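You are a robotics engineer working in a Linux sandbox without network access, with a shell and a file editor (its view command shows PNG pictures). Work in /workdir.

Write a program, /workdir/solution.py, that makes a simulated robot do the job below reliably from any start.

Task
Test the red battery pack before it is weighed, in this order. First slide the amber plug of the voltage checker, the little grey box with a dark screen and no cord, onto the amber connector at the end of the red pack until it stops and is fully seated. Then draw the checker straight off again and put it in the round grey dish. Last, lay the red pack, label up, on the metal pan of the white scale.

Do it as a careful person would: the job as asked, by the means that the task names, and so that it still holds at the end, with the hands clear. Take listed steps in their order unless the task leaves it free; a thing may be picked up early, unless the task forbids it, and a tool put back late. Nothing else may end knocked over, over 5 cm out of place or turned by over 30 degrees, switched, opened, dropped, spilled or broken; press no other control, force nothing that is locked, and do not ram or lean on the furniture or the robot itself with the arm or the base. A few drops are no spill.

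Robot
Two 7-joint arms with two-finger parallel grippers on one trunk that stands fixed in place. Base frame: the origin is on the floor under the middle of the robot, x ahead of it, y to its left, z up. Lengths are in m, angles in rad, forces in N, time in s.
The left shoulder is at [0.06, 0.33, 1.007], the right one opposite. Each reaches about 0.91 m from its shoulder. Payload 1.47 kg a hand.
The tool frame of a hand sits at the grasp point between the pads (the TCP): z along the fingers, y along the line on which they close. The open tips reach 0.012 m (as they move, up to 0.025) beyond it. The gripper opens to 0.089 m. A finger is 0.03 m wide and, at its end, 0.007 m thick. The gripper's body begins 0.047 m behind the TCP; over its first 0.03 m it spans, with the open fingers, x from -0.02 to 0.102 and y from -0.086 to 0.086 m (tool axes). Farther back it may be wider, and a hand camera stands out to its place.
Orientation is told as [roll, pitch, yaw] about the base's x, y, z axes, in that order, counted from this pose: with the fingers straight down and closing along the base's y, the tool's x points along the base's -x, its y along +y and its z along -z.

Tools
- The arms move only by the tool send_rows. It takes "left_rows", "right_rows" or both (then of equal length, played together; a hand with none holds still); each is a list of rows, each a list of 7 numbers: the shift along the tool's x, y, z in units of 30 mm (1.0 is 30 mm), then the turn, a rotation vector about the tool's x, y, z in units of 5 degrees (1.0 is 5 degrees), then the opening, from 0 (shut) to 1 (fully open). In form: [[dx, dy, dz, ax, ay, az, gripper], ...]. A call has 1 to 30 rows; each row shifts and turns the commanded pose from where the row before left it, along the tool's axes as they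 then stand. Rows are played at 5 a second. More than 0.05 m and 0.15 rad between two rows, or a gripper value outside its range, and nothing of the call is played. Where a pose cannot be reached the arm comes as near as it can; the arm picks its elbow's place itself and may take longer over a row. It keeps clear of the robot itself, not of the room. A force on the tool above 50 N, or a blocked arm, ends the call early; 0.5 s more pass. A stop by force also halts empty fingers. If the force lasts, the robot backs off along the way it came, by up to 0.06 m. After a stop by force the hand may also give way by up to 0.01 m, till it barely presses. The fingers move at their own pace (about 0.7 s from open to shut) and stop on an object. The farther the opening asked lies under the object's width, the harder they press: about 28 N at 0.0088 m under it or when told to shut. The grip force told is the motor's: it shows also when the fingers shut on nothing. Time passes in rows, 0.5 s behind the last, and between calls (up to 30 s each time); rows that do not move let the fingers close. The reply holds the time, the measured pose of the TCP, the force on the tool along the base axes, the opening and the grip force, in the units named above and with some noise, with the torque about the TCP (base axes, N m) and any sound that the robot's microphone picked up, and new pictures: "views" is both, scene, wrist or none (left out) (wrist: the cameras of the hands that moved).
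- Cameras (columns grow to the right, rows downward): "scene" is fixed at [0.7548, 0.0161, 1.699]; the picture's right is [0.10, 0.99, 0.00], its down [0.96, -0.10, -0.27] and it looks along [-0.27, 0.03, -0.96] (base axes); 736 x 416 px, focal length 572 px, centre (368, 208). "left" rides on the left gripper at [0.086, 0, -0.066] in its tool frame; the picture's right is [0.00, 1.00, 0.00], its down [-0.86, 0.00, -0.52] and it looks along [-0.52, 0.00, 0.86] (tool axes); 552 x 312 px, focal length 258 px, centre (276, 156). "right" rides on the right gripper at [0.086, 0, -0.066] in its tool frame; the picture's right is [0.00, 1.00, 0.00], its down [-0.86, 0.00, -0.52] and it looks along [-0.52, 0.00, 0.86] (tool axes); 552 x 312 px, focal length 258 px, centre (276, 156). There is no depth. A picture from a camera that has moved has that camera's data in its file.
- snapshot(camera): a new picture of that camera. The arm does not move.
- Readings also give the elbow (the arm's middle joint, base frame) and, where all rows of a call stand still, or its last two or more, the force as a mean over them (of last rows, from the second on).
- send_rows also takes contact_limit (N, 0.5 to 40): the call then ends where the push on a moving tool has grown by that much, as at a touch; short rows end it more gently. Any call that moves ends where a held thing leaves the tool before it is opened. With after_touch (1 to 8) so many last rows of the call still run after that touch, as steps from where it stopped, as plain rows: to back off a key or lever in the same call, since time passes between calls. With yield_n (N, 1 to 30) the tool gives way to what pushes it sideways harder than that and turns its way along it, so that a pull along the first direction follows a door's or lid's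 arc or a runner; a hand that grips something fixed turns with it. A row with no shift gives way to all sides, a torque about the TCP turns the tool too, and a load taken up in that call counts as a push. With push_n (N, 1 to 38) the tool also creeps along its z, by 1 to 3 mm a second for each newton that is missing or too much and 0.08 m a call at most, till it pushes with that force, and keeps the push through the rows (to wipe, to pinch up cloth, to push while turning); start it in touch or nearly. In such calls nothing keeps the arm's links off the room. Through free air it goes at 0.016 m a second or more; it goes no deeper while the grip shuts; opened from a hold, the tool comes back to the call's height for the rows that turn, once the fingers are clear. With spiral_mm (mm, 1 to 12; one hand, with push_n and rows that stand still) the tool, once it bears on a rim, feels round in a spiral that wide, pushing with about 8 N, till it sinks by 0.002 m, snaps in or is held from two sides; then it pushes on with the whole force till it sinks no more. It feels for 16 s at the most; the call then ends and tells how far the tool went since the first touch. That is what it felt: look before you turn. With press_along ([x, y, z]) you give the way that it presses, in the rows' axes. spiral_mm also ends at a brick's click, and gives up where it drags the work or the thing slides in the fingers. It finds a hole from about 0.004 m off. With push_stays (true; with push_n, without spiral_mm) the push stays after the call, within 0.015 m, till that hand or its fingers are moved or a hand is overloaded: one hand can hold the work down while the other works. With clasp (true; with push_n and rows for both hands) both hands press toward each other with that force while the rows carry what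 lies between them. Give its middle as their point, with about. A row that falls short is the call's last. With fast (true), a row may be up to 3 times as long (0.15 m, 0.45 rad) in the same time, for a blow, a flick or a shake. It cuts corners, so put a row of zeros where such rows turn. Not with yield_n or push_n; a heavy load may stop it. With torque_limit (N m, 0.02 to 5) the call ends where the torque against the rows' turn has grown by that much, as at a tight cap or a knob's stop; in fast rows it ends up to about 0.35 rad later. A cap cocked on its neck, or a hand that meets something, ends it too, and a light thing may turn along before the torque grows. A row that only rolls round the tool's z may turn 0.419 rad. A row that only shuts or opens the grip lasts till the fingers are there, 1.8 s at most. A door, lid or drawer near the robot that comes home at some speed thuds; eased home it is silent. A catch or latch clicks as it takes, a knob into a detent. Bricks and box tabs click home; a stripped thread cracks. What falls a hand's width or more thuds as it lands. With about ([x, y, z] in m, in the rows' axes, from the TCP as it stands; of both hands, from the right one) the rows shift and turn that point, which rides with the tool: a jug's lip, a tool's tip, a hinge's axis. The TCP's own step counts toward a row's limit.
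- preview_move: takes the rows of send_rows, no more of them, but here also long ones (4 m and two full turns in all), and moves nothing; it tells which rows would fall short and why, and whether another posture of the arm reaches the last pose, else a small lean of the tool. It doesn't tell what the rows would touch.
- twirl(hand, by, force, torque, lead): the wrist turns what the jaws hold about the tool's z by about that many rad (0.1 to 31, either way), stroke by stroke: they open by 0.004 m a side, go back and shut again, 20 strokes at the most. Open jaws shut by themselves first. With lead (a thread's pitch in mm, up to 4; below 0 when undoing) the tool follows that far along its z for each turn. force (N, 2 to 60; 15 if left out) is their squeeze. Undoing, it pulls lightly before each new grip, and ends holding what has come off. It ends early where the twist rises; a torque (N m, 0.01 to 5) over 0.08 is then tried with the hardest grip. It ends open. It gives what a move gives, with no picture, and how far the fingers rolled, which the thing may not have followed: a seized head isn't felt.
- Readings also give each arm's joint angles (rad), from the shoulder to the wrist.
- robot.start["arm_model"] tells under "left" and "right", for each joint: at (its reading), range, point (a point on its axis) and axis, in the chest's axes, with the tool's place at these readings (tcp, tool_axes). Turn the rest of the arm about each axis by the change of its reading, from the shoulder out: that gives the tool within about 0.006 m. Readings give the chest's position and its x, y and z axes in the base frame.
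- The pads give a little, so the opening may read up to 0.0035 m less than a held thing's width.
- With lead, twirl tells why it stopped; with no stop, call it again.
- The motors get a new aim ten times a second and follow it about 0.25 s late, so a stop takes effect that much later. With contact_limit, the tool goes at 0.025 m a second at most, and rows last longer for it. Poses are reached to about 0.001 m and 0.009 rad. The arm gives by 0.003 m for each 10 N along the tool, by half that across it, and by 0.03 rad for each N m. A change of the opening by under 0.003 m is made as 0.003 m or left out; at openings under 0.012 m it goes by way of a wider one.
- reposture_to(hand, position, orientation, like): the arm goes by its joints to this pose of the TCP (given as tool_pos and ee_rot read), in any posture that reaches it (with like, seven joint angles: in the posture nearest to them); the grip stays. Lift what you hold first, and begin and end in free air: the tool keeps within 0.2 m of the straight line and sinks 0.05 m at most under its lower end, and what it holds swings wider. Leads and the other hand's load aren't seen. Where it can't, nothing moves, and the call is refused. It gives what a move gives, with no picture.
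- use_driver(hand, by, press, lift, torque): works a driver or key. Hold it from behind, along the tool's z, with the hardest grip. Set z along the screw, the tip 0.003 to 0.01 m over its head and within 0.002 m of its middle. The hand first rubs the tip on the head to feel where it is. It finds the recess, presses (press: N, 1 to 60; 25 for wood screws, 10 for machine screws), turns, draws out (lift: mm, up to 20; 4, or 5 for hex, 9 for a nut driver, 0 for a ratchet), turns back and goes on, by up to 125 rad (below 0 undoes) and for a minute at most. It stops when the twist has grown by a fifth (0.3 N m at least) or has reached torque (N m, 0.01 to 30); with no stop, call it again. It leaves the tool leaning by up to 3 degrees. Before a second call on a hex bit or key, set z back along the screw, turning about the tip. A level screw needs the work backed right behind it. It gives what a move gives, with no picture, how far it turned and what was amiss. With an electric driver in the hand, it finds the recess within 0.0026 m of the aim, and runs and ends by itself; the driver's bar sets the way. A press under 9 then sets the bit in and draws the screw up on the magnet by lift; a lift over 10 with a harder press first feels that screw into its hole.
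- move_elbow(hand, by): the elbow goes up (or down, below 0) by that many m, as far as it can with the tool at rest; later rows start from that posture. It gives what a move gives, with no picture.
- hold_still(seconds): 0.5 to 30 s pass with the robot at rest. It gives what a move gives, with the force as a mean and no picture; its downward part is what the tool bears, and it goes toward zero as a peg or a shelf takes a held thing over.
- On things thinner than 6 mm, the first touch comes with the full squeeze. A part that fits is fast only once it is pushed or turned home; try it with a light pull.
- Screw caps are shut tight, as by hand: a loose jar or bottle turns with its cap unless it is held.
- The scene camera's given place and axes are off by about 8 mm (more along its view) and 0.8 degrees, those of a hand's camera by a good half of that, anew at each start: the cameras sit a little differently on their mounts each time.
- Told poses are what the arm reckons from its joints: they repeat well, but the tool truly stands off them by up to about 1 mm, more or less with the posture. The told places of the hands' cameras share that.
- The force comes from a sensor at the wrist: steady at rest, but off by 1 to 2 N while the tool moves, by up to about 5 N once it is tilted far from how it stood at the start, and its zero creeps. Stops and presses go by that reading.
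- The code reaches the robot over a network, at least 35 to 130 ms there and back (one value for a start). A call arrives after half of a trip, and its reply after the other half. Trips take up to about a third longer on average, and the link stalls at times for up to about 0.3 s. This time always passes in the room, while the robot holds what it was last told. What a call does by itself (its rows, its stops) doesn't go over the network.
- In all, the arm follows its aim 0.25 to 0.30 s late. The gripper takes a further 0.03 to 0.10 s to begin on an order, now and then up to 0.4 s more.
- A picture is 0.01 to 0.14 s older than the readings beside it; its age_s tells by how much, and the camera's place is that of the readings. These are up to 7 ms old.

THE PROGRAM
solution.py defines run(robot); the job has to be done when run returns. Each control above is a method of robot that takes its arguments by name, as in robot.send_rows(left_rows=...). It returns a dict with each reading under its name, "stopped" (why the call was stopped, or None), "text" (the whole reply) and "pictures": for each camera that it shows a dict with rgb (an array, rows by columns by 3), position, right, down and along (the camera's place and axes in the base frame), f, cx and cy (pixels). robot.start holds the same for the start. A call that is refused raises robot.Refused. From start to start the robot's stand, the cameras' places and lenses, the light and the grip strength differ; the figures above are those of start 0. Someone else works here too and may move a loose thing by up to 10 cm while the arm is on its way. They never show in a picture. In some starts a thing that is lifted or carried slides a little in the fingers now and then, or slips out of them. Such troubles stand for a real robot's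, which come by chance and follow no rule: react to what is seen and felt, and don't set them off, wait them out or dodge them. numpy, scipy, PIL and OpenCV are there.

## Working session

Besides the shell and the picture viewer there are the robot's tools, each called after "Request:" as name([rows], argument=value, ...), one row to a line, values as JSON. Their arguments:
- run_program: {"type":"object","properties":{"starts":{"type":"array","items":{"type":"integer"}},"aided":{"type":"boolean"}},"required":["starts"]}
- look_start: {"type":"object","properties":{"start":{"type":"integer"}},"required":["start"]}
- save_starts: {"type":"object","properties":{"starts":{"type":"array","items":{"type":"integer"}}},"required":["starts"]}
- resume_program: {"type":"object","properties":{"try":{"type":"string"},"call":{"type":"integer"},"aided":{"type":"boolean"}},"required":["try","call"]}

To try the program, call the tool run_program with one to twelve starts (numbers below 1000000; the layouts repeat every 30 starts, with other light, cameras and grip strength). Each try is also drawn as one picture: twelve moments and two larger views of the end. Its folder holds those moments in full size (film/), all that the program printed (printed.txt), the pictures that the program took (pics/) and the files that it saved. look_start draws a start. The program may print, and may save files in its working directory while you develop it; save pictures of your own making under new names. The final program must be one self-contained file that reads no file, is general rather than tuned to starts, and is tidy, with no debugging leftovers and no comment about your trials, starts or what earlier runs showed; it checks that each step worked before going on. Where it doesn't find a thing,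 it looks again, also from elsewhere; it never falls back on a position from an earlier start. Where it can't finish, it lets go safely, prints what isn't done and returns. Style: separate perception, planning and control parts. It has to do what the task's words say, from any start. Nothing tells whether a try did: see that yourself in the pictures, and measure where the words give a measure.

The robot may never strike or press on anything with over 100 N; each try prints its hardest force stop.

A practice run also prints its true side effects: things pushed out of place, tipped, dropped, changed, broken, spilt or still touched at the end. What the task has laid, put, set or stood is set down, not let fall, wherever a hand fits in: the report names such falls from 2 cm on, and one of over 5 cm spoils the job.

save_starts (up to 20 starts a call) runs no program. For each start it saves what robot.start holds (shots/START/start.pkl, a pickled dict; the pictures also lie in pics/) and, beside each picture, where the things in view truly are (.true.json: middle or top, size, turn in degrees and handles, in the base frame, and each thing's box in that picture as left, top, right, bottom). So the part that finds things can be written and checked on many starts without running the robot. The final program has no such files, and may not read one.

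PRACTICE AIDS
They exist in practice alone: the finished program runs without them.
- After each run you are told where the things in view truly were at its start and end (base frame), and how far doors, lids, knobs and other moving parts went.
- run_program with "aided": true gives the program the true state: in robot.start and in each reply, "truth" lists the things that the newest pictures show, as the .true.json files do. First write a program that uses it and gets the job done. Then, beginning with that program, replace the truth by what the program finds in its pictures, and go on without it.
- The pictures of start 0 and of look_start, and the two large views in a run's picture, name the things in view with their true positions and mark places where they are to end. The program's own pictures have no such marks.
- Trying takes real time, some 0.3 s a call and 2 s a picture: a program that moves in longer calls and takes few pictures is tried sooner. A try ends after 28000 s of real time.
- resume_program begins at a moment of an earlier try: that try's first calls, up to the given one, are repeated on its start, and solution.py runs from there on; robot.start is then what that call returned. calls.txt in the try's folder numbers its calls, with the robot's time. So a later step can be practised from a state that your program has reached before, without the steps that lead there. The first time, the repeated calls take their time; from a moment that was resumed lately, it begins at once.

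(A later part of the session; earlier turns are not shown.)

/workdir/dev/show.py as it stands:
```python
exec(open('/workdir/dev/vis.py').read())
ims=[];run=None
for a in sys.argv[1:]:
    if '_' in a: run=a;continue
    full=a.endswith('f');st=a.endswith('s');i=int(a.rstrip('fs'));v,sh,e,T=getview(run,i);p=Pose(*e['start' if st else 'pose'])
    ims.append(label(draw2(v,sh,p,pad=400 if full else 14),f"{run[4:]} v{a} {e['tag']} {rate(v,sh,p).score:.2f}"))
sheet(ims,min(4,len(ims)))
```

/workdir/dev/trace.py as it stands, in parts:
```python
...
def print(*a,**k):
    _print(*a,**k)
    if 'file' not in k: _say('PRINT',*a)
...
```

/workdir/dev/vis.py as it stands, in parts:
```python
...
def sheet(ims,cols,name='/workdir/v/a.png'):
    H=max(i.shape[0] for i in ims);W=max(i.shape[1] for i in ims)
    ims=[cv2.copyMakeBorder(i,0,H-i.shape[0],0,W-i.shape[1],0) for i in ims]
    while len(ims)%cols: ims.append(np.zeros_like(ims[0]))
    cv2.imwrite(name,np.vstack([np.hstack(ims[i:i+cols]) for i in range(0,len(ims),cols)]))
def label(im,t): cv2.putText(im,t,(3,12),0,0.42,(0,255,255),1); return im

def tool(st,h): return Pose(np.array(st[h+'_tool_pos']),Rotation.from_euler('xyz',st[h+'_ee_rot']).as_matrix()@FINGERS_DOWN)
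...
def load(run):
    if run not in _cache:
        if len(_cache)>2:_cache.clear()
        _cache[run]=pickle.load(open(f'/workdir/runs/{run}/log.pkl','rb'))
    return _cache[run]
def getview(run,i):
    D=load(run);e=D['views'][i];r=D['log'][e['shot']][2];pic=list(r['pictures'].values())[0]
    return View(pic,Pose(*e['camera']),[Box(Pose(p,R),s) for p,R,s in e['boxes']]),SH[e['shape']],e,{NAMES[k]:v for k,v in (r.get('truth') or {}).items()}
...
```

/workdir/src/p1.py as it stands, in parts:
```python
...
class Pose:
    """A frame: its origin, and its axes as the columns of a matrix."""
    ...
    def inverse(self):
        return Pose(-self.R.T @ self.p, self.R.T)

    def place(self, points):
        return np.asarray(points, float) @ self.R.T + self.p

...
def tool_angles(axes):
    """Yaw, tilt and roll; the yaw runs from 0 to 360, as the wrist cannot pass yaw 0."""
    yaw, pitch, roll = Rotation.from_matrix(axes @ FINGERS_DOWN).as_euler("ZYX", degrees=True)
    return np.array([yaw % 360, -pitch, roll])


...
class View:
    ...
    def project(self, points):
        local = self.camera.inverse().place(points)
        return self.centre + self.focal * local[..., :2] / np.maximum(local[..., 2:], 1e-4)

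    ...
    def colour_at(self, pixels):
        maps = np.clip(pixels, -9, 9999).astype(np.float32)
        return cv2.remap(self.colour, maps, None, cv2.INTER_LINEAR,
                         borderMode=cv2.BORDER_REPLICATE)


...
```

View /workdir/v/a.png

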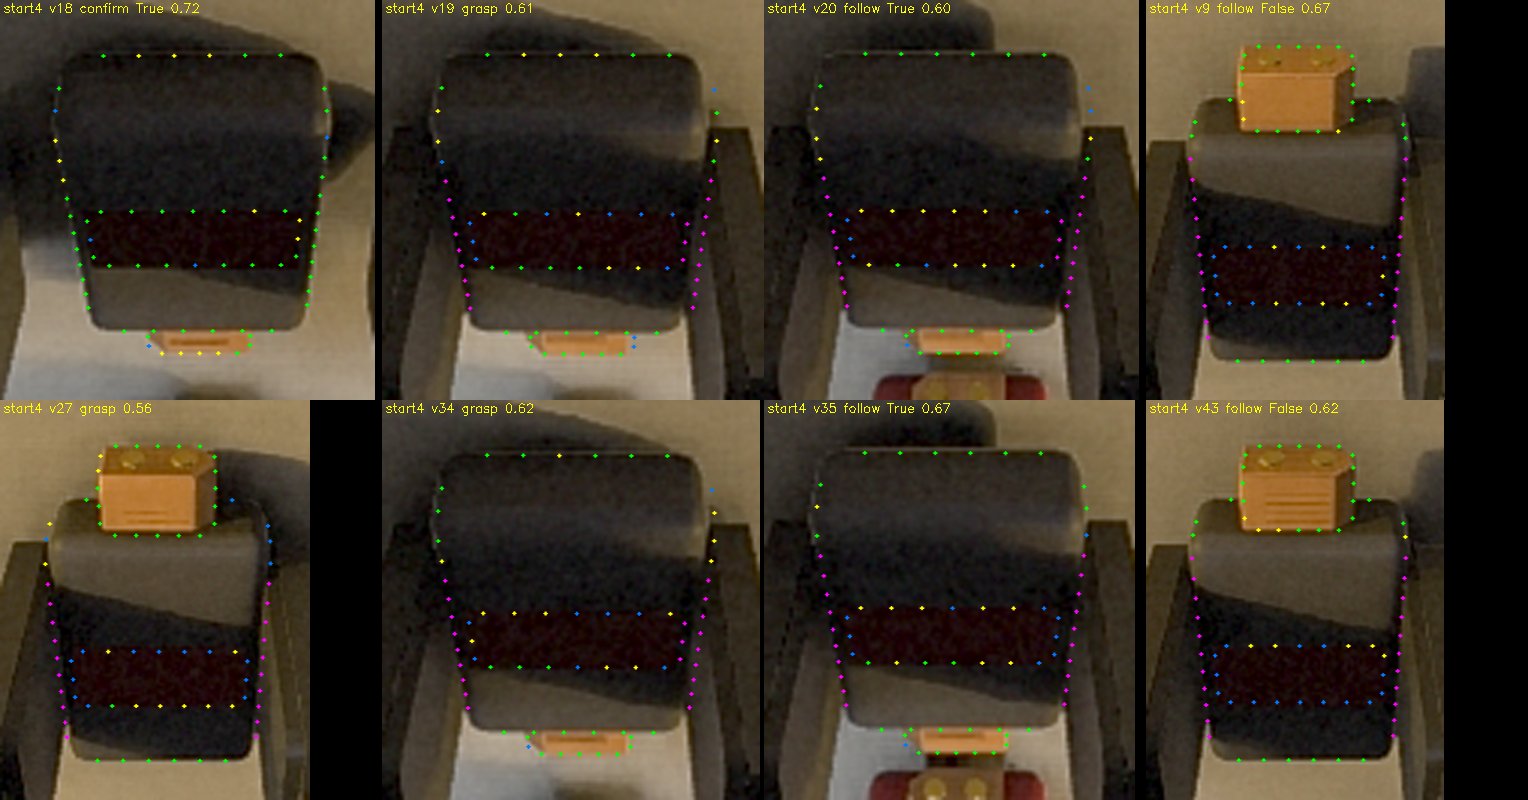

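```bash
cd /workdir; for s in 0 7; do echo == $s; grep -v " sq " runs/013_start$s/trace.txt | cut -c1-190 | grep -B7 -A1 "Setback" | grep -v "bench 0" ; done | head -110
```

```text
== 0
  27.0 # 18 try_pick checker (180, 0)
  30.0     v6 confirm True checker n1 s0.81 sh1.00 (615.1 169.9 749.3 h-0.4 p0.0 r0.0) d (-0.2 -0.1 0.0 h-0.1 p0.0 r0.0) err [-0.9 -0.1 -0.7] tilt90 yaw-90.0
  35.4     v7 confirm True checker n1 s0.71 sh1.00 (615.5 169.7 749.3 h-0.2 p0.0 r-0.0) d (0.4 -0.2 0.0 h0.2 p0.0 r-0.0) err [-0.5 -0.4 -0.7] tilt90 yaw-90.0
  36.8     v8 grasp checker n1 s0.76 sh0.70 (615.2 170.5 749.3 h-0.1 p0.5 r0.0) d (-0.3 0.0 0.0 h-0.1 p0.5 r0.0) err [-0.8 -0.5 -0.8] tilt90 yaw-90.0
  36.8 # 26 carry checker (609.4 61.3 749.3 h-90.0 p0.0 r0.0)
  41.5     v9 follow True checker n43 s0.63 sh0.73 (609.4 61.1 766.0 h-90.0 p16.7 r0.1) d (7.5 0.2 14.1 h-0.0 p4.5 r-0.0) err [-0.6 -0.6  9.6] tilt91 yaw-180.0
  41.5 # 29 carry checker (609.4 61.3 749.3 h-90.0 p0.0 r0.0)
  44.4 PRINT Setback: the left hand fell short of its goal
  44.4 # 31 clear_hands
--
 135.1 # 99 hold_at checker (610.0 62.1 749.3 h-90.1 p0.0 r0.0)
 135.1 # 99 try_pick checker (0, 12.0)
 139.3     v27 confirm True checker n1 s0.79 sh1.00 (608.7 61.2 749.3 h-89.7 p0.0 r-0.0) d (0.5 -0.4 -0.0 h0.3 p0.0 r-0.0) err [-1.3 -0.8 -0.7] tilt90 yaw-180.0
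 144.9     v28 confirm True checker n1 s0.60 sh1.00 (608.7 60.6 749.3 h-89.2 p0.0 r0.0) d (0.6 0.0 -0.0 h0.5 p0.0 r0.0) err [-1.2 -1.4 -0.7] tilt90 yaw-180.0
 146.1     v29 grasp checker n1 s0.61 sh0.79 (609.1 71.3 755.3 h-89.5 p2.8 r0.0) d (-10.7 0.3 6.1 h-0.1 p2.8 r0.0) err [-0.9 10.3  5.1] tilt90 yaw-180.0
 146.1 # 107 line_up
 148.5     v30 follow True checker n43 s0.57 sh0.70 (610.3 49.3 751.6 h-90.1 p-1.9 r0.1) d (3.4 -0.1 -3.2 h-0.1 p6.8 r-0.0) err [-0.7 -3.7 -2.2] tilt90 yaw180.0
 148.5 PRINT Setback: the checker slid in the fingers
 148.5 # 110 clear_hands
--
 221.4     v42 confirm True checker n1 s0.78 sh1.00 (609.4 60.7 749.3 h-90.6 p0.0 r-0.0) d (0.7 -0.1 -0.0 h-0.3 p0.0 r-0.0) err [-0.7 -0.3 -0.7] tilt90 yaw179.0
 226.9     v43 confirm True checker n1 s0.63 sh1.00 (609.2 60.9 749.3 h-90.1 p0.0 r-0.0) d (-0.3 -0.2 -0.0 h0.5 p0.0 r-0.0) err [-0.8 -0.1 -0.7] tilt90 yaw179.0
 228.3     v44 grasp checker n1 s0.61 sh0.79 (610.2 71.7 755.5 h-91.0 p3.2 r-0.0) d (-10.8 -0.1 6.2 h-0.1 p3.2 r-0.0) err [-0.9 10.7  5.2] tilt90 yaw179.0
 228.3 # 168 line_up
 230.9     v45 follow False checker n43 s0.60 sh0.76 (611.5 61.5 760.7 h-90.5 p6.4 r0.0) d (0.5 0.1 1.0 h0.0 p-8.2 r0.0) err [-0.5  9.5  6.1] tilt90 yaw179.0
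 232.8     v46 lineup red pack n1 s0.69 sh0.54 (608.6 -52.3 749.3 h89.4 p0.0 r-0.0) d (-3.1 1.6 0.0 h-0.1 p0.0 r-0.0) err [-1.3 -1.8 -0.7] tilt90 yaw179.0
 232.8     v47 follow True checker n43 s0.54 sh0.76 (609.5 50.9 760.6 h-90.5 p6.2 r-0.0) d (-4.5 0.3 0.9 h0.0 p3.0 r0.0) err [-0.5  9.9  6. ] tilt90 yaw179.0
 232.8 PRINT Setback: the checker slid in the fingers
 232.8 # 173 clear_hands
--
 272.8     v52 confirm True checker n1 s0.77 sh1.00 (609.4 40.9 749.3 h-90.4 p0.0 r-0.0) d (0.2 -0.1 -0.0 h0.0 p0.0 r-0.0) err [-0.6 -0.1 -0.7] tilt90 yaw179.0
 278.3     v53 confirm True checker n1 s0.57 sh1.00 (609.2 41.0 749.3 h-89.9 p0.0 r0.0) d (-0.1 -0.2 -0.0 h0.5 p0.0 r0.0) err [-0.8 -0.  -0.7] tilt90 yaw179.0
 280.1     v54 grasp checker n1 s0.57 sh0.80 (609.7 49.9 756.5 h-90.6 p3.3 r-0.0) d (-8.9 -0.0 7.3 h-0.1 p3.3 r-0.0) err [-0.4  8.9  6.3] tilt90 yaw180.0
 280.1 # 207 carry checker (609.5 61.3 749.3 h-90.0 p0.0 r0.0)
 282.6     v55 follow True checker n43 s0.61 sh0.74 (609.6 59.4 758.4 h-89.9 p-1.1 r-0.0) d (0.2 0.2 -3.4 h0.2 p7.0 r0.0) err [-0.4 -1.6 -1.5] tilt90 yaw-180.0
 282.6 # 210 carry checker (609.5 61.3 749.3 h-90.0 p0.0 r0.0)
 285.1 # 212 set_down checker 0.7492816095727945
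 289.0 PRINT Setback: the checker did not come to rest on the bench
 289.0 # 214 clear_hands
--
 425.4 # 326 set_down checker 0.7512816095727946
 428.9   # 327 send_rows stopped: stopped in row 12 (left hand): the force on the tool changed by as much as was asked; the commanded pose now lies on the row's line, as far along as t heard
 430.2 # 328 carry checker (589.8 273.2 751.3 h-90.8 p0.0 r0.0)
 432.3     v88 follow False checker n43 s0.69 sh0.70 (590.0 284.9 786.3 h-90.8 p3.7 r0.3) d (5.4 -0.1 -0.1 h0.1 p0.0 r-0.0) err [-0.  -1.1  1. ] tilt86 yaw179.0
 432.3     v89 confirm True dish n1 s0.59 sh0.60 (590.1 269.9 749.3 h0.0 p0.0 r-0.0) d (0.4 -0.0 0.0 h0.0 p0.0 r-0.0) err [-0.9 -1.1 -0.7] tilt0 yaw-90.0
 432.3 # 331 set_down checker 0.7512816095727946
 435.8   # 332 send_rows stopped: stopped in row 12 (left hand): the force on the tool changed by as much as was asked; the commanded pose now lies on the row's line, as far along as t heard
 437.0 PRINT Setback: the checker could not be set down
 437.0 # 333 clear_hands
== 7
  85.7 # 60 shift checker (612.3 40.6 750.0 h-90.1 p0.0 r0.0)
  85.7 # 61 try_pick checker (0, 0)
  87.9     v19 confirm True checker n1 s0.63 sh1.00 (551.1 -10.0 750.0 h-89.0 p-0.0 r0.0) d (0.8 0.4 -0.0 h1.2 p-0.0 r0.0) err [0.2 0.  0. ] tilt90 yaw180.0
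  93.5     v20 confirm True checker n1 s0.56 sh1.00 (551.7 -9.7 750.0 h-90.6 p0.0 r-0.0) d (-0.3 0.7 -0.0 h-1.6 p0.0 r-0.0) err [0.7 0.3 0. ] tilt90 yaw180.0
  95.3     v21 grasp checker n1 s0.48 sh0.74 (551.5 -11.7 748.1 h-89.1 p-0.9 r0.0) d (2.0 0.6 -1.9 h-0.0 p-0.9 r0.0) err [ 0.6 -1.7 -1.8] tilt90 yaw-179.0
  95.3 # 69 carry checker (612.3 40.6 750.0 h-90.1 p0.0 r0.0)
  98.6 PRINT Setback: the left hand fell short of its goal
  98.6 # 71 clear_hands
--
 169.7 # 121 hold_at checker (621.5 42.4 750.0 h-92.7 p0.0 r0.0)
 169.7 # 121 try_pick checker (0, 12.0)
 174.2     v33 confirm True checker n1 s0.80 sh1.00 (611.0 41.2 750.0 h-89.7 p0.0 r-0.0) d (-0.7 0.0 -0.0 h0.1 p0.0 r-0.0) err [0.1 0.2 0. ] tilt90 yaw-180.0
 179.6     v34 confirm True checker n1 s0.67 sh1.00 (610.8 41.1 750.0 h-89.3 p0.0 r0.0) d (0.0 -0.2 -0.0 h0.4 p0.0 r0.0) err [-0.1  0.1  0. ] tilt90 yaw-180.0
 181.3     v35 grasp checker n1 s0.58 sh0.79 (610.2 51.8 756.1 h-89.8 p3.1 r-0.0) d (-10.6 -0.3 6.1 h-0.0 p3.1 r-0.0) err [ 0.2 10.8  5.8] tilt90 yaw180.0
 181.3 # 129 line_up
 184.1     v36 follow True checker n43 s0.57 sh0.76 (621.1 41.1 760.6 h-92.3 p6.3 r0.1) d (-3.4 0.2 5.0 h0.0 p3.2 r0.0) err [0.9 9.1 6. ] tilt90 yaw177.0
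 184.1 PRINT Setback: the checker slid in the fingers
 184.1 # 132 clear_hands
```

```bash
cd /workdir; python dev/show.py 013_start0 9 28 29 30 54 88 013_start7 20 35; grep -v " sq " runs/013_start0/trace.txt | cut -c1-190 | awk '$1>395 && $1<470' | grep -v "bench 0"; grep -v " sq " runs/013_start7/trace.txt | cut -c1-190 | awk '$1>26 && $1<112' | grep -v "bench 0"
```

```text
 395.5   # 302 send_rows stopped:  heard: pop
 396.9     v76 follow True checker n43 s0.63 sh0.70 (610.3 49.2 751.2 h-91.0 p-0.8 r0.3) d (3.9 0.2 -3.4 h0.2 p6.7 r0.0) err [-0.7 -2.8 -2.7] tilt90 yaw179.0
 396.9     v77 follow False red pack n43 s0.79 sh0.71 (609.0 -52.2 750.7 h89.2 p-0.1 r0.1) d (-11.2 0.3 0.6 h0.0 p0.1 r0.0) err [0.1 0.3 0.7] tilt90 yaw179.0
 396.9 # 305 deliver checker dish
 396.9 # 305 carry checker (589.3 273.2 751.3 h-90.9 p0.0 r0.0)
 402.5     v78 follow True checker n43 s0.68 sh0.70 (587.9 286.3 787.8 h-90.7 p4.2 r0.3) d (-10.5 -0.3 2.6 h0.1 p12.1 r0.0) err [-0.2 -1.6  0.4] tilt85 yaw179.0
 402.5     v79 confirm True dish n1 s0.56 sh0.57 (589.4 269.5 749.3 h0.0 p-0.0 r0.0) d (0.1 -0.4 0.0 h0.0 p-0.0 r0.0) err [-0.6 -0.5 -0.7] tilt0 yaw-90.0
 402.5 # 308 carry checker (589.4 272.8 751.3 h-90.7 p0.0 r0.0)
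 405.1     v80 follow False checker n43 s0.66 sh0.70 (589.4 282.9 784.4 h-90.7 p2.7 r0.2) d (1.8 -0.1 3.8 h0.3 p-1.0 r-0.0) err [-0.7 -3.  -0.8] tilt86 yaw179.0
 405.1     v81 confirm True dish n1 s0.56 sh0.60 (589.0 269.6 749.3 h0.0 p0.0 r0.0) d (-0.4 0.0 0.0 h-0.0 p0.0 r0.0) err [-1.  -0.4 -0.7] tilt0 yaw-90.0
 405.1 # 311 set_down checker 0.7512816095727946
 408.4   # 312 send_rows stopped: stopped in row 11 (left hand): the force on the tool changed by as much as was asked; the commanded pose now lies on the row's line, as far along as t heard
 409.7 # 313 carry checker (589.1 272.9 751.3 h-90.8 p0.0 r0.0)
 411.9     v82 follow False checker n43 s0.68 sh0.69 (589.7 288.5 789.6 h-91.2 p5.7 r0.2) d (-10.3 0.7 5.7 h-0.3 p-9.5 r0.0) err [-0.4  2.5  3.1] tilt86 yaw179.0
 411.9     v83 confirm True dish n1 s0.58 sh0.60 (589.2 269.5 749.3 h0.0 p0.0 r-0.0) d (0.2 -0.0 0.0 h0.0 p0.0 r-0.0) err [-0.8 -0.5 -0.7] tilt0 yaw-90.0
 411.9 # 316 set_down checker 0.7512816095727946
 415.3   # 317 send_rows stopped: stopped in row 12 (left hand): the force on the tool changed by as much as was asked; the commanded pose now lies on the row's line, as far along as t heard
 416.6 # 318 carry checker (589.3 272.8 751.3 h-90.8 p0.0 r0.0)
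 418.7     v84 follow False checker n43 s0.68 sh0.70 (589.3 284.3 785.9 h-90.8 p3.4 r0.3) d (0.9 -0.1 4.4 h0.1 p-0.3 r-0.0) err [-0.8 -1.7 -0.4] tilt86 yaw179.0
 418.7     v85 confirm True dish n1 s0.56 sh0.60 (589.8 269.8 749.3 h0.0 p0.0 r-0.0) d (0.5 0.3 0.0 h-0.0 p0.0 r-0.0) err [-0.2 -0.2 -0.7] tilt0 yaw-90.0
 418.7 # 321 set_down checker 0.7512816095727946
 422.1   # 322 send_rows stopped: stopped in row 12 (left hand): the force on the tool changed by as much as was asked; the commanded pose now lies on the row's line, as far along as t heard
 423.3 # 323 carry checker (589.8 273.1 751.3 h-90.8 p0.0 r0.0)
 425.4     v86 follow False checker n43 s0.69 sh0.70 (590.1 284.9 786.0 h-90.7 p3.3 r0.2) d (-4.0 -0.1 0.2 h0.2 p11.1 r0.1) err [-0.9 -2.1 -0.3] tilt86 yaw179.0
 425.4     v87 confirm True dish n1 s0.56 sh0.60 (589.7 269.9 749.3 h0.0 p0.0 r0.0) d (-0.1 0.1 0.0 h-0.0 p0.0 r0.0) err [-1.3 -0.1 -0.7] tilt0 yaw-90.0
 425.4 # 326 set_down checker 0.7512816095727946
 428.9   # 327 send_rows stopped: stopped in row 12 (left hand): the force on the tool changed by as much as was asked; the commanded pose now lies on the row's line, as far along as t heard
 430.2 # 328 carry checker (589.8 273.2 751.3 h-90.8 p0.0 r0.0)
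 432.3     v88 follow False checker n43 s0.69 sh0.70 (590.0 284.9 786.3 h-90.8 p3.7 r0.3) d (5.4 -0.1 -0.1 h0.1 p0.0 r-0.0) err [-0.  -1.1  1. ] tilt86 yaw179.0
 432.3     v89 confirm True dish n1 s0.59 sh0.60 (590.1 269.9 749.3 h0.0 p0.0 r-0.0) d (0.4 -0.0 0.0 h0.0 p0.0 r-0.0) err [-0.9 -1.1 -0.7] tilt0 yaw-90.0
 432.3 # 331 set_down checker 0.7512816095727946
 435.8   # 332 send_rows stopped: stopped in row 12 (left hand): the force on the tool changed by as much as was asked; the commanded pose now lies on the row's line, as far along as t heard
 437.0 PRINT Setback: the checker could not be set down
 437.0 # 333 clear_hands
 440.1   # 334 send_rows stopped: stopped in row 13 (left hand): the force on the tool changed by as much as was asked; the commanded pose now lies on the row's line, as far along as t heard
 445.1   # 338 send_rows stopped: stopped in row 3 (right hand): the force on the tool changed by as much as was asked; the commanded pose now lies on the row's line, as far along as t heard
 449.6 # 341 survey
 454.9     glimpse {'red pack': array([ 0.605 , -0.0433]), 'scale': array([ 0.6596, -0.1942]), 'checker': array([0.5861, 0.2727]), 'dish': array([0.5906, 0.2702])}
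 454.9 # 344 locate scale [ 0.6641 -0.2094  0.7493]
 460.8     v90 confirm True scale n11 s0.85 sh1.00 (663.9 -209.3 749.3 h-0.1 p0.0 r-0.0) d (-0.1 -0.5 0.0 h-0.3 p0.0 r-0.0) err [-0.1  0.8 -0.7] tilt0 yaw-90.0
 460.8 # 347 locate red pack [ 0.6094 -0.0503  0.7493]
 463.5     v91 confirm True red pack n21 s0.86 sh1.00 (609.5 -51.9 749.3 h89.3 p-0.0 r-0.0) d (0.1 0.0 0.0 h0.0 p-0.0 r-0.0) err [ 0.5  0.6 -0.7] tilt90 yaw179.0
 466.3 # 351 locate dish [0.5901 0.2699 0.7493]
 468.3     v92 confirm True dish n6 s0.68 sh1.00 (590.2 271.0 749.3 h-0.0 p0.0 r0.0) d (0.0 0.0 -0.0 h-0.0 p0.0 r0.0) err [-0.8 -0.  -0.7] tilt0 yaw-90.0
 468.3 # 354 locate checker [0.5904 0.2736 0.7513]
 469.9     v93 confirm True checker n21 s0.72 sh1.00 (587.7 271.5 751.3 h-94.7 p-0.0 r0.0) d (0.2 -0.1 0.0 h0.3 p-0.0 r0.0) err [-0.7 -0.5 -0.7] tilt90 yaw175.0
  27.1 # 17 plug_in
  27.1 # 17 shift checker (611.2 41.3 750.0 h-90.0 p0.0 r0.0)
  27.1 # 18 try_pick checker (180, 0)
  30.6     v6 confirm True checker n1 s0.81 sh1.00 (616.6 70.3 750.0 h-0.3 p-0.0 r0.0) d (-0.7 -0.2 -0.0 h-0.2 p-0.0 r0.0) err [0.6 0.3 0. ] tilt90 yaw-90.0
  36.2     v7 confirm True checker n1 s0.72 sh1.00 (616.6 69.7 750.0 h-0.1 p-0.0 r0.0) d (-0.0 -0.6 -0.0 h0.3 p-0.0 r0.0) err [ 0.6 -0.4  0. ] tilt90 yaw-90.0
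  37.6     v8 grasp checker n1 s0.83 sh0.70 (616.5 70.0 750.0 h-0.7 p-0.3 r0.0) d (-0.1 -0.1 -0.0 h-0.1 p-0.3 r0.0) err [ 0.5 -0.   0. ] tilt90 yaw-91.0
  37.6 # 26 carry checker (611.2 41.3 750.0 h-90.0 p0.0 r0.0)
  42.3     v9 follow False checker n43 s0.63 sh0.70 (611.6 41.2 760.0 h-90.0 p-1.2 r-0.1) d (0.1 0.1 0.1 h-0.0 p-12.5 r-0.0) err [ 0.6 -0.8  0.1] tilt90 yaw180.0
  42.3 # 29 set_down checker 0.7500267541851178
  44.8   # 30 send_rows stopped: stopped in row 7 (left hand): the force on the tool changed by as much as was asked; the commanded pose now lies on the row's line, as far along as th heard:
  50.6 # 34 hold_at red pack (611.2 -70.0 750.0 h90.0 p0.0 r0.0)
  50.6 # 34 shift red pack (611.2 -70.0 750.0 h90.0 p0.0 r0.0)
  50.6 # 35 try_pick red pack (0, 0)
  54.4     v10 confirm True red pack n1 s0.90 sh1.00 (717.2 -100.1 750.0 h179.7 p0.0 r-0.0) d (-0.5 -0.0 -0.0 h-0.1 p0.0 r-0.0) err [ 0.7 -0.1  0. ] tilt90 yaw-90.0
  59.9     v11 confirm True red pack n1 s0.88 sh1.00 (717.4 -100.6 750.0 h179.9 p0.0 r-0.0) d (-0.3 0.5 -0.0 h0.3 p0.0 r-0.0) err [ 0.9 -0.6  0. ] tilt90 yaw-90.0
  61.4     v12 grasp red pack n1 s0.76 sh0.76 (716.4 -101.3 749.2 h-179.7 p-0.4 r-0.0) d (1.0 0.5 -0.8 h0.4 p-0.4 r-0.0) err [-0.1 -0.4 -0.7] tilt90 yaw-90.0
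  61.4 # 43 carry red pack (611.2 -70.0 750.0 h90.0 p0.0 r0.0)
  66.1     v13 follow False red pack n43 s0.76 sh0.76 (611.1 -68.3 758.8 h90.2 p-0.8 r0.0) d (4.4 -0.6 5.6 h-0.2 p-11.8 r0.1) err [ 0.   1.2 -0.1] tilt90 yaw-180.0
  66.1 # 46 set_down red pack 0.7500267541851178
  68.8   # 47 send_rows stopped: stopped in row 7 (right hand): the force on the tool changed by as much as was asked; the commanded pose now lies on the row's line, as far along as t heard:
  72.7 # 50 try_pick red pack (0, 12.0)
  74.0     v14 confirm True red pack n1 s0.84 sh1.00 (611.6 -69.9 750.0 h89.8 p0.0 r-0.0) d (0.4 0.6 -0.0 h-0.3 p0.0 r-0.0) err [-0.4 -0.4  0. ] tilt90 yaw-180.0
  79.5     v15 confirm True red pack n1 s0.78 sh1.00 (611.3 -70.7 750.0 h89.7 p0.0 r-0.0) d (-0.8 0.2 -0.0 h-0.1 p0.0 r-0.0) err [-0.7 -1.2  0. ] tilt90 yaw-180.0
  81.3     v16 grasp red pack n1 s0.71 sh0.73 (612.1 -68.4 748.6 h89.9 p-1.1 r0.0) d (2.3 0.0 -1.4 h0.0 p-1.1 r0.0) err [ 0.1  1.1 -1.2] tilt90 yaw180.0
  81.3 # 58 hold_at checker (612.3 40.6 750.0 h-90.1 p0.0 r0.0)
  81.3 # 58 try_pick checker (0, 12.0)
  85.7     v17 confirm False checker n1 s0.03 sh1.00 (611.8 43.2 750.0 h-91.6 p-0.0 r0.0) d (-2.0 -0.4 0.0 h-1.7 p-0.0 r0.0) err [60.6 53.2  0. ] tilt90 yaw180.0
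  85.7     v18 confirm True checker n21 s0.81 sh0.78 (550.7 -9.2 750.0 h-90.3 p0.0 r0.0) d (-0.8 0.3 -0.0 h-0.2 p0.0 r0.0) err [-0.3  0.8  0. ] tilt90 yaw180.0
  85.7 # 60 shift checker (612.3 40.6 750.0 h-90.1 p0.0 r0.0)
  85.7 # 61 try_pick checker (0, 0)
  87.9     v19 confirm True checker n1 s0.63 sh1.00 (551.1 -10.0 750.0 h-89.0 p-0.0 r0.0) d (0.8 0.4 -0.0 h1.2 p-0.0 r0.0) err [0.2 0.  0. ] tilt90 yaw180.0
  93.5     v20 confirm True checker n1 s0.56 sh1.00 (551.7 -9.7 750.0 h-90.6 p0.0 r-0.0) d (-0.3 0.7 -0.0 h-1.6 p0.0 r-0.0) err [0.7 0.3 0. ] tilt90 yaw180.0
  95.3     v21 grasp checker n1 s0.48 sh0.74 (551.5 -11.7 748.1 h-89.1 p-0.9 r0.0) d (2.0 0.6 -1.9 h-0.0 p-0.9 r0.0) err [ 0.6 -1.7 -1.8] tilt90 yaw-179.0
  95.3 # 69 carry checker (612.3 40.6 750.0 h-90.1 p0.0 r0.0)
  98.6 PRINT Setback: the left hand fell short of its goal
  98.6 # 71 clear_hands
  99.9   # 72 send_rows stopped: stopped in row 3 (left hand): the force on the tool changed by as much as was asked (hand on the other arm); the commanded pose now lies on the row's  heard:
 105.2   # 76 send_rows stopped: stopped in row 3 (right hand): the force on the tool changed by as much as was asked; the commanded pose now lies on the row's line, as far along as t heard:
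 109.0 # 79 survey
```

View /workdir/v/a.png

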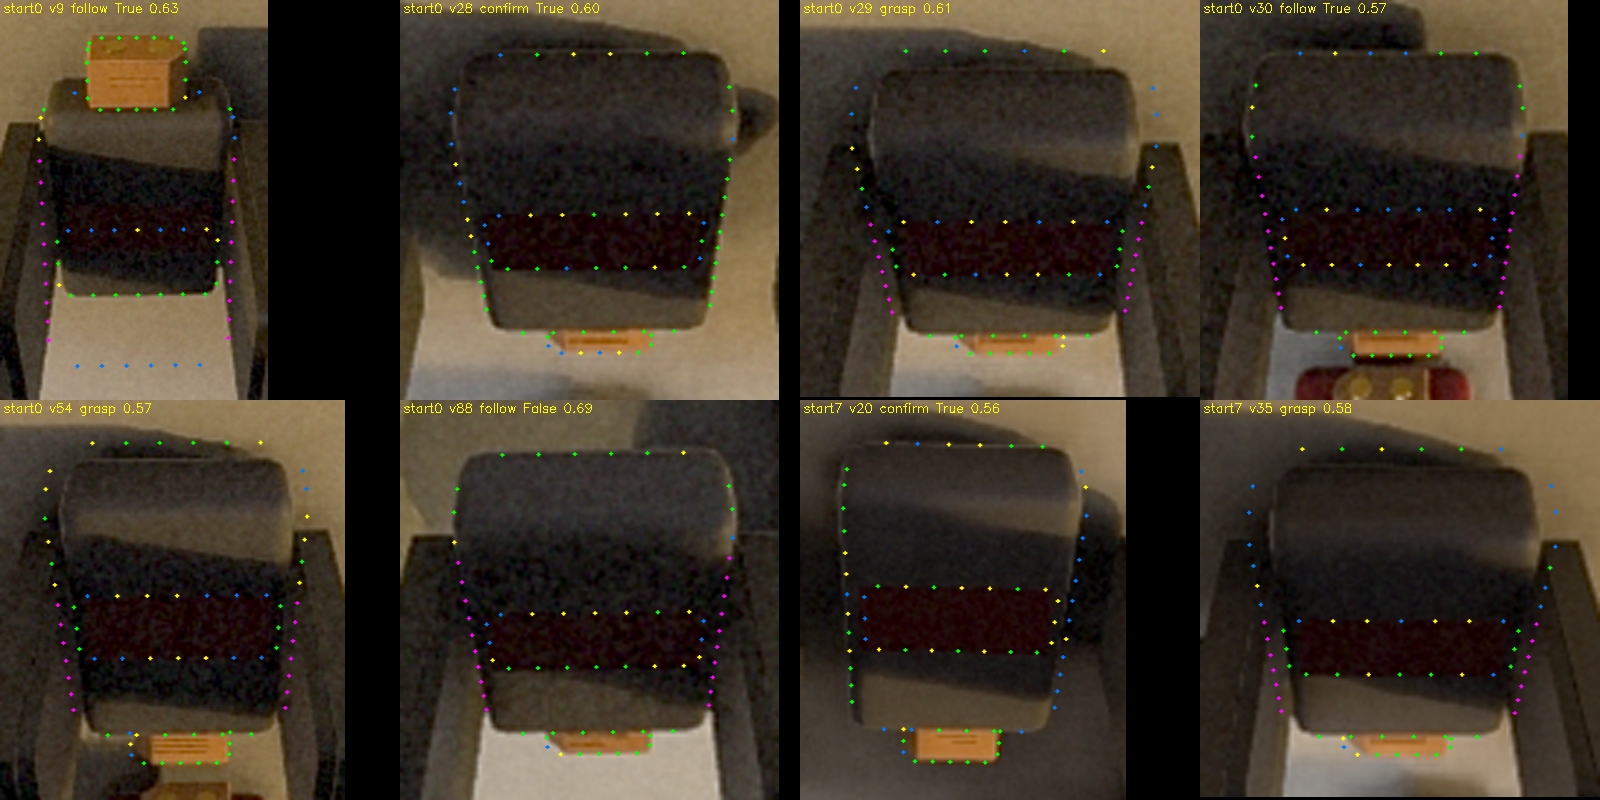

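```bash
cd /workdir; cat > dev/slides.py <<'EOF'
exec(open('/workdir/dev/vis.py').read())
import os
for run in sys.argv[1:]:
    run=os.path.basename(run.rstrip('/'))
    if not os.path.exists(f'/workdir/runs/{run}/log.pkl'): continue
    D=load(run); st=D['start']; ref={}; out=[]
    for i,(n,k,r) in enumerate(D['log']):
        if 'left_tool_pos' in r:
            st=r
            for h in('left','right'):
                if not 0.027<st[h+'_gripper_width']<0.0365 and h in ref: ref.pop(h)
        if n=='snapshot' and r.get('truth'):
            for h,name in(('left','voltage checker'),('right','red battery pack')):
                if 0.027<st[h+'_gripper_width']<0.0365 and name in r['truth']:
                    t=r['truth'][name]; T=tool(st,h); p=T.inverse().place(t['centre'])*1e3; tl=t['tilt']-tool_angles(T.R)[1]*0
                    if h not in ref: ref[h]=(p,t['tilt'],tool_angles(T.R)[1])
                    d=p-ref[h][0]
                    if np.abs(d).max()>1.6 or abs(abs(t['tilt']-ref[h][1])-abs(tool_angles(T.R)[1]-ref[h][2]))>2.5: out.append(f"  #{i} t{st['t']:.0f} {h} d{np.round(d,1)} tilt {t['tilt']} hand {tool_angles(T.R)[1]-ref[h][2]:.1f}")
    print(run,len(out)); print('\n'.join(out[:12]))
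EOF
python dev/slides.py runs/011* runs/012* runs/013*
```

```text
Traceback (most recent call last):
  File "/workdir/dev/slides.py", line 6, in <module>
    D=load(run); st=D['start']; ref={}; out=[]
                    ~^^^^^^^^^
TypeError: list indices must be integers or slices, not str
```

```bash
cd /workdir; python dev/slides.py runs/012* runs/013*; cat runs/013_start4/printed.txt | tail -5; python - <<'EOF'
import pickle
D=pickle.load(open('/workdir/runs/011_start2/log.pkl','rb'))
print(type(D),len(D)); print([ (e[0]) for e in D[:10]]); 
for e in D:
    if e[0]=='snapshot': print(e[2].keys()); break
EOF
```

```text
012_start1 0

013_start0 2
  #28 t42 left d[-1.4 -0.3  3.4] tilt 91 hand 0.3
  #84 t118 right d[ 1.1 -0.4 10.8] tilt 90 hand -0.1
013_start2 0

013_start4 0

013_start5 0

013_start6 3
  #46 t63 right d[-0.7 -0.2  4.6] tilt 90 hand 0.2
  #171 t205 left d[ 1.5 -0.7  2.6] tilt 92 hand 1.3
  #174 t207 left d[ 0.7 -0.9  2.6] tilt 87 hand -3.8
013_start7 0

Setback: the checker slid in the fingers
Setback: the checker slid in the fingers
Setback: the checker slid in the fingers
Setback: the checker slid in the fingers
Not done: seat the checker's plug on the pack's connector; draw the checker off again; put the checker in the dish; lay the pack on the scale's pan.
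<class 'list'> 8
['park', 'park', 'park', 'look', 'look', 'side', 'look', 'side']
```

```bash
cd /workdir; grep -v " sq " runs/013_start0/trace.txt | cut -c1-190 | awk '$1>108 && $1<126' | grep -v "bench 0"; grep -v " sq " runs/013_start6/trace.txt | cut -c1-190 | awk '($1>55 && $1<70) || ($1>196 && $1<216)' | grep -v "bench 0"; cat > dev/raw.py <<'EOF'
exec(open('/workdir/dev/vis.py').read())
ims=[];run=None
for a in sys.argv[1:]:
    if '_' in a: run=a;continue
    r=load(run)['log'][int(a)][2]; im=list(r['pictures'].values())[0]['rgb']
    im=(255*(np.asarray(im)[...,::-1]/255)**0.65).astype(np.uint8)
    ims.append(label(np.ascontiguousarray(im),f'{run} #{a}'))
sheet(ims,min(3,len(ims)))
EOF
python - <<'EOF'
import pickle
for run,lo,hi in(('013_start0',22,30),('013_start0',78,86),('013_start6',40,48),('013_start6',160,176)):
    D=pickle.load(open(f'/workdir/runs/{run}/log.pkl','rb'))
    for i in range(lo,hi):
        n,k,r=D['log'][i]; print(run,i,n,*[r.get(x) for x in('t','left_gripper_width','left_gripper_force','right_gripper_width','right_gripper_force','heard')] if n!='snapshot' else [k])
EOF
```

```text
 111.9     v21 confirm True red pack n1 s0.84 sh0.86 (716.4 0.4 749.3 h179.7 p-0.0 r-0.0) d (0.7 0.1 0.0 h-0.2 p-0.0 r-0.0) err [-0.1  0.4 -0.7] tilt90 yaw-90.0
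 113.1     v22 grasp red pack n1 s0.87 sh0.60 (716.3 0.2 749.7 h179.9 p-0.8 r-0.0) d (0.1 0.1 0.5 h0.1 p-0.8 r-0.0) err [-0.2  0.2 -0.2] tilt90 yaw-90.0
 113.1 # 82 carry red pack (609.0 -50.0 749.3 h90.0 p0.0 r0.0)
 117.8     v23 follow True red pack n43 s0.78 sh0.74 (609.0 -51.7 749.8 h89.9 p-0.1 r-0.2) d (14.7 -0.1 -7.8 h-0.1 p-10.9 r0.0) err [ 0.   0.8 -0.2] tilt90 yaw-180.0
 117.8 # 85 carry red pack (609.0 -50.0 749.3 h90.0 p0.0 r0.0)
 120.4 # 87 set_down red pack 0.7492816095727945
 122.6   # 88 send_rows stopped: stopped in row 8 (right hand): the force on the tool changed by as much as was asked; the commanded pose now lies on the row's line, as far along as t heard:
  57.5     v11 confirm True red pack n1 s0.94 sh1.00 (716.9 -0.4 749.3 h-179.9 p-0.0 r-0.0) d (-0.4 -0.3 0.0 h0.0 p-0.0 r-0.0) err [ 0.4 -0.4 -0.7] tilt90 yaw-90.0
  58.7     v12 grasp red pack n1 s0.88 sh0.75 (717.0 -1.1 749.5 h-179.8 p-0.2 r-0.0) d (-0.1 0.1 0.2 h0.3 p-0.2 r-0.0) err [-0.5 -0.2 -0.5] tilt90 yaw-90.0
  58.7 # 44 carry red pack (608.8 -50.0 749.3 h90.0 p0.0 r0.0)
  63.2     v13 follow True red pack n43 s0.78 sh0.74 (609.0 -49.9 753.9 h90.3 p-0.4 r-0.3) d (5.1 -0.3 -0.2 h-0.1 p0.0 r0.0) err [-0.   0.6 -0.1] tilt90 yaw-180.0
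  63.2 # 47 carry red pack (608.8 -50.0 749.3 h90.0 p0.0 r0.0)
  65.5 # 49 set_down red pack 0.7493146876682071
  67.6   # 50 send_rows stopped: stopped in row 8 (right hand): the force on the tool changed by as much as was asked; the commanded pose now lies on the row's line, as far along as t heard:
 197.6   # 166 send_rows stopped:  heard: pop
 199.8     v41 follow True checker n43 s0.61 sh0.76 (606.7 65.4 760.1 h-89.9 p7.1 r0.1) d (-7.1 -0.0 1.1 h0.1 p1.2 r0.0) err [-1.3  9.4  5.5] tilt90 yaw-180.0
 199.8     v42 follow False red pack n43 s0.77 sh0.71 (608.3 -56.1 750.1 h90.9 p0.2 r0.0) d (-0.9 0.6 0.3 h0.2 p-11.0 r0.0) err [ 0.3 -0.6  0.1] tilt90 yaw-179.0
 199.8 # 169 deliver checker dish
 199.8 # 169 carry checker (589.2 272.3 751.3 h-90.0 p0.0 r0.0)
 204.6     v43 follow True checker n43 s0.74 sh0.73 (589.6 274.7 777.2 h-90.2 p0.3 r-0.2) d (5.9 0.9 -7.1 h-0.2 p6.4 r-0.0) err [-0.4  1.7  3.2] tilt92 yaw-180.0
 204.6     v44 confirm True dish n1 s0.66 sh0.63 (588.9 268.9 749.3 h0.0 p0.0 r0.0) d (-0.3 -0.1 0.0 h-0.0 p0.0 r0.0) err [-1.1 -1.1 -0.7] tilt0 yaw-90.0
 204.6 # 172 carry checker (588.9 272.2 751.3 h-90.2 p0.0 r0.0)
 206.9     v45 follow False checker n43 s0.68 sh0.73 (588.7 279.8 783.9 h-90.3 p4.9 r0.3) d (1.2 -0.2 -0.7 h-0.1 p-0.5 r0.0) err [-0.3  1.8  2.5] tilt87 yaw-180.0
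 206.9     v46 confirm True dish n1 s0.67 sh0.61 (588.7 269.0 749.3 h0.0 p0.0 r0.0) d (-0.2 0.1 0.0 h0.0 p0.0 r0.0) err [-1.3 -1.  -0.7] tilt0 yaw-90.0
 206.9 # 175 set_down checker 0.7513146876682071
 211.3   # 176 send_rows stopped: stopped in row 17 (left hand): the force on the tool changed by as much as was asked; the commanded pose now lies on the row's line, as far along as t heard
 214.8 # 179 locate dish [0.5887 0.269  0.7493]
013_start0 22 send_rows 35.4 0.0476 0.0 0.0889 0.1 None
013_start0 23 snapshot {'camera': 'left'}
013_start0 24 send_rows 36.8 0.032 27.8 0.0889 0.1 None
013_start0 25 snapshot {'camera': 'left'}
013_start0 26 send_rows 38.0 0.032 27.8 0.0889 0.1 None
013_start0 27 send_rows 41.5 0.032 28.2 0.0889 0.1 None
013_start0 28 snapshot {'camera': 'left'}
013_start0 29 send_rows 43.0 0.032 27.7 0.0889 0.0 None
013_start0 78 send_rows 111.9 0.0884 0.0 0.0499 0.1 None
013_start0 79 snapshot {'camera': 'right'}
013_start0 80 send_rows 113.1 0.0884 0.1 0.0341 28.0 None
013_start0 81 snapshot {'camera': 'right'}
013_start0 82 send_rows 114.3 0.0884 0.1 0.0341 28.1 None
013_start0 83 send_rows 117.8 0.0884 0.0 0.0341 27.4 None
013_start0 84 snapshot {'camera': 'right'}
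013_start0 85 send_rows 119.3 0.0884 0.0 0.0341 27.9 None
013_start6 40 send_rows 57.5 0.0884 0.0 0.0499 0.1 None
013_start6 41 snapshot {'camera': 'right'}
013_start6 42 send_rows 58.7 0.0884 0.0 0.0339 27.7 None
013_start6 43 snapshot {'camera': 'right'}
013_start6 44 send_rows 59.8 0.0884 0.1 0.0339 27.8 None
013_start6 45 send_rows 63.2 0.0884 0.1 0.0339 28.1 None
013_start6 46 snapshot {'camera': 'right'}
013_start6 47 send_rows 64.5 0.0884 0.0 0.0339 28.0 None
013_start6 160 send_rows 192.8 0.0319 27.8 0.0339 28.3 None
013_start6 161 send_rows 193.6 0.0319 27.8 0.0339 27.8 None
013_start6 162 send_rows 194.4 0.0319 27.8 0.0339 27.7 None
013_start6 163 send_rows 195.2 0.0319 27.8 0.0339 27.8 None
013_start6 164 send_rows 196.0 0.0319 28.6 0.0339 27.3 None
013_start6 165 send_rows 197.6 0.0319 27.9 0.0339 27.2 pop
013_start6 166 send_rows 199.8 0.0319 27.5 0.0339 27.8 None
013_start6 167 snapshot {'camera': 'left'}
013_start6 168 snapshot {'camera': 'right'}
013_start6 169 send_rows 201.6 0.0319 27.5 0.0339 27.9 None
013_start6 170 send_rows 204.6 0.0319 28.2 0.0339 27.5 None
013_start6 171 snapshot {'camera': 'left'}
013_start6 172 send_rows 205.9 0.0319 27.7 0.0339 27.6 None
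013_start6 173 send_rows 206.9 0.0319 27.7 0.0339 27.8 None
013_start6 174 snapshot {'camera': 'left'}
013_start6 175 send_rows 211.3 0.0319 28.6 0.0339 28.4 None
```

```bash
cd /workdir; cat > dev/t10.py <<'EOF'
exec(open('/workdir/dev/vis.py').read())
for run in ['012_start1']+[f'013_start{s}' for s in(0,2,4,5,6,7)]:
    D=load(run); n=0
    for i,e in enumerate(D['views']):
        if e['shape']=='checker' and e['tag'].startswith('confirm True'):
            v,sh,e,T=getview(run,i); p=Pose(*e['pose'])
            def col(x0,x1):
                g=np.mgrid[x0:x1:6j,-.009:.009:10j,0.013:0.013:1j].reshape(3,-1).T
                return np.median(v.colour_at(v.project(p.place(g))[None])[0],0)
            a,b,c=col(-.006,.002),col(-.014,-.010),col(.006,.010)
            if n in(0,1,2,4) or i>len(D['views'])-4: print(run,i,np.round(a),np.round(b),np.round(c),np.round(np.log(a/b),2),np.round(np.log(a/c),2))
            n+=1
EOF
python dev/t10.py
```

```text
012_start1 7 [22. 13. 13.] [74. 65. 57.] [88. 81. 77.] [-1.19 -1.59 -1.45] [-1.36 -1.8  -1.75]
012_start1 8 [24. 13. 13.] [67. 56. 43.] [68. 57. 44.] [-1.05 -1.43 -1.16] [-1.07 -1.45 -1.19]
012_start1 9 [21. 13. 13.] [56. 47. 35.] [53. 45. 34.] [-0.96 -1.27 -0.99] [-0.92 -1.23 -0.95]
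012_start1 21 [22. 13. 13.] [21. 19. 20.] [49. 42. 32.] [ 0.04 -0.39 -0.39] [-0.82 -1.16 -0.89]
012_start1 62 [21. 13. 13.] [77. 72. 69.] [76. 70. 67.] [-1.32 -1.69 -1.66] [-1.31 -1.68 -1.64]
013_start0 5 [21. 13. 13.] [73. 65. 59.] [85. 78. 74.] [-1.25 -1.59 -1.49] [-1.4  -1.77 -1.71]
013_start0 6 [21. 14. 14.] [60. 50. 37.] [62. 52. 39.] [-1.03 -1.31 -1.01] [-1.06 -1.34 -1.05]
013_start0 7 [22. 14. 14.] [56. 46. 34.] [54. 45. 33.] [-0.95 -1.21 -0.9 ] [-0.91 -1.19 -0.87]
013_start0 15 [20. 13. 13.] [33. 31. 31.] [35. 33. 33.] [-0.49 -0.83 -0.86] [-0.55 -0.9  -0.91]
013_start2 5 [21. 13. 13.] [81. 75. 73.] [86. 81. 79.] [-1.37 -1.76 -1.73] [-1.43 -1.83 -1.81]
013_start2 6 [21. 13. 13.] [59. 49. 38.] [60. 50. 39.] [-1.04 -1.34 -1.08] [-1.05 -1.36 -1.1 ]
013_start2 9 [21. 13. 13.] [71. 65. 61.] [68. 61. 55.] [-1.21 -1.59 -1.53] [-1.17 -1.53 -1.43]
013_start2 11 [20. 13. 13.] [51. 43. 33.] [48. 41. 31.] [-0.92 -1.22 -0.95] [-0.87 -1.16 -0.88]
013_start4 5 [20. 13. 13.] [67. 60. 54.] [80. 74. 71.] [-1.22 -1.52 -1.38] [-1.39 -1.73 -1.66]
013_start4 6 [20. 13. 13.] [58. 49. 37.] [58. 49. 37.] [-1.07 -1.3  -1.04] [-1.07 -1.3  -1.04]
013_start4 7 [20. 13. 13.] [55. 46. 35.] [52. 44. 33.] [-0.99 -1.26 -0.98] [-0.94 -1.2  -0.91]
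013_start4 18 [19. 13. 13.] [18. 17. 18.] [44. 38. 28.] [ 0.03 -0.29 -0.3 ] [-0.85 -1.07 -0.76]
013_start4 93 [21. 13. 14.] [21. 20. 19.] [48. 40. 31.] [ 0.03 -0.38 -0.36] [-0.82 -1.1  -0.82]
013_start5 5 [22. 13. 13.] [63. 53. 42.] [79. 71. 65.] [-1.06 -1.38 -1.16] [-1.28 -1.67 -1.6 ]
013_start5 6 [21. 13. 13.] [59. 49. 37.] [60. 49. 37.] [-1.03 -1.32 -1.03] [-1.06 -1.32 -1.03]
013_start5 7 [21. 13. 13.] [54. 45. 33.] [51. 42. 30.] [-0.97 -1.24 -0.93] [-0.91 -1.17 -0.86]
013_start5 18 [21. 13. 13.] [19. 18. 18.] [54. 44. 32.] [ 0.09 -0.34 -0.35] [-0.94 -1.22 -0.91]
013_start6 5 [19. 13. 13.] [54. 46. 36.] [64. 57. 52.] [-1.04 -1.24 -1.  ] [-1.22 -1.46 -1.38]
013_start6 6 [20. 14. 13.] [55. 47. 35.] [56. 48. 37.] [-1.02 -1.24 -0.95] [-1.05 -1.26 -1.  ]
013_start6 7 [19. 13. 13.] [49. 42. 32.] [47. 40. 30.] [-0.95 -1.13 -0.85] [-0.91 -1.09 -0.81]
013_start6 18 [19. 13. 13.] [19. 18. 18.] [36. 30. 24.] [ 0.02 -0.32 -0.33] [-0.62 -0.82 -0.63]
013_start7 5 [21. 13. 13.] [73. 64. 56.] [86. 78. 73.] [-1.27 -1.59 -1.48] [-1.43 -1.79 -1.74]
013_start7 6 [20. 13. 13.] [60. 49. 37.] [61. 50. 38.] [-1.08 -1.34 -1.05] [-1.09 -1.36 -1.08]
013_start7 7 [21. 13. 13.] [58. 47. 35.] [55. 45. 33.] [-1.01 -1.28 -0.98] [-0.96 -1.23 -0.94]
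013_start7 19 [21. 13. 13.] [61. 50. 37.] [61. 50. 38.] [-1.05 -1.32 -1.04] [-1.05 -1.33 -1.07]
```

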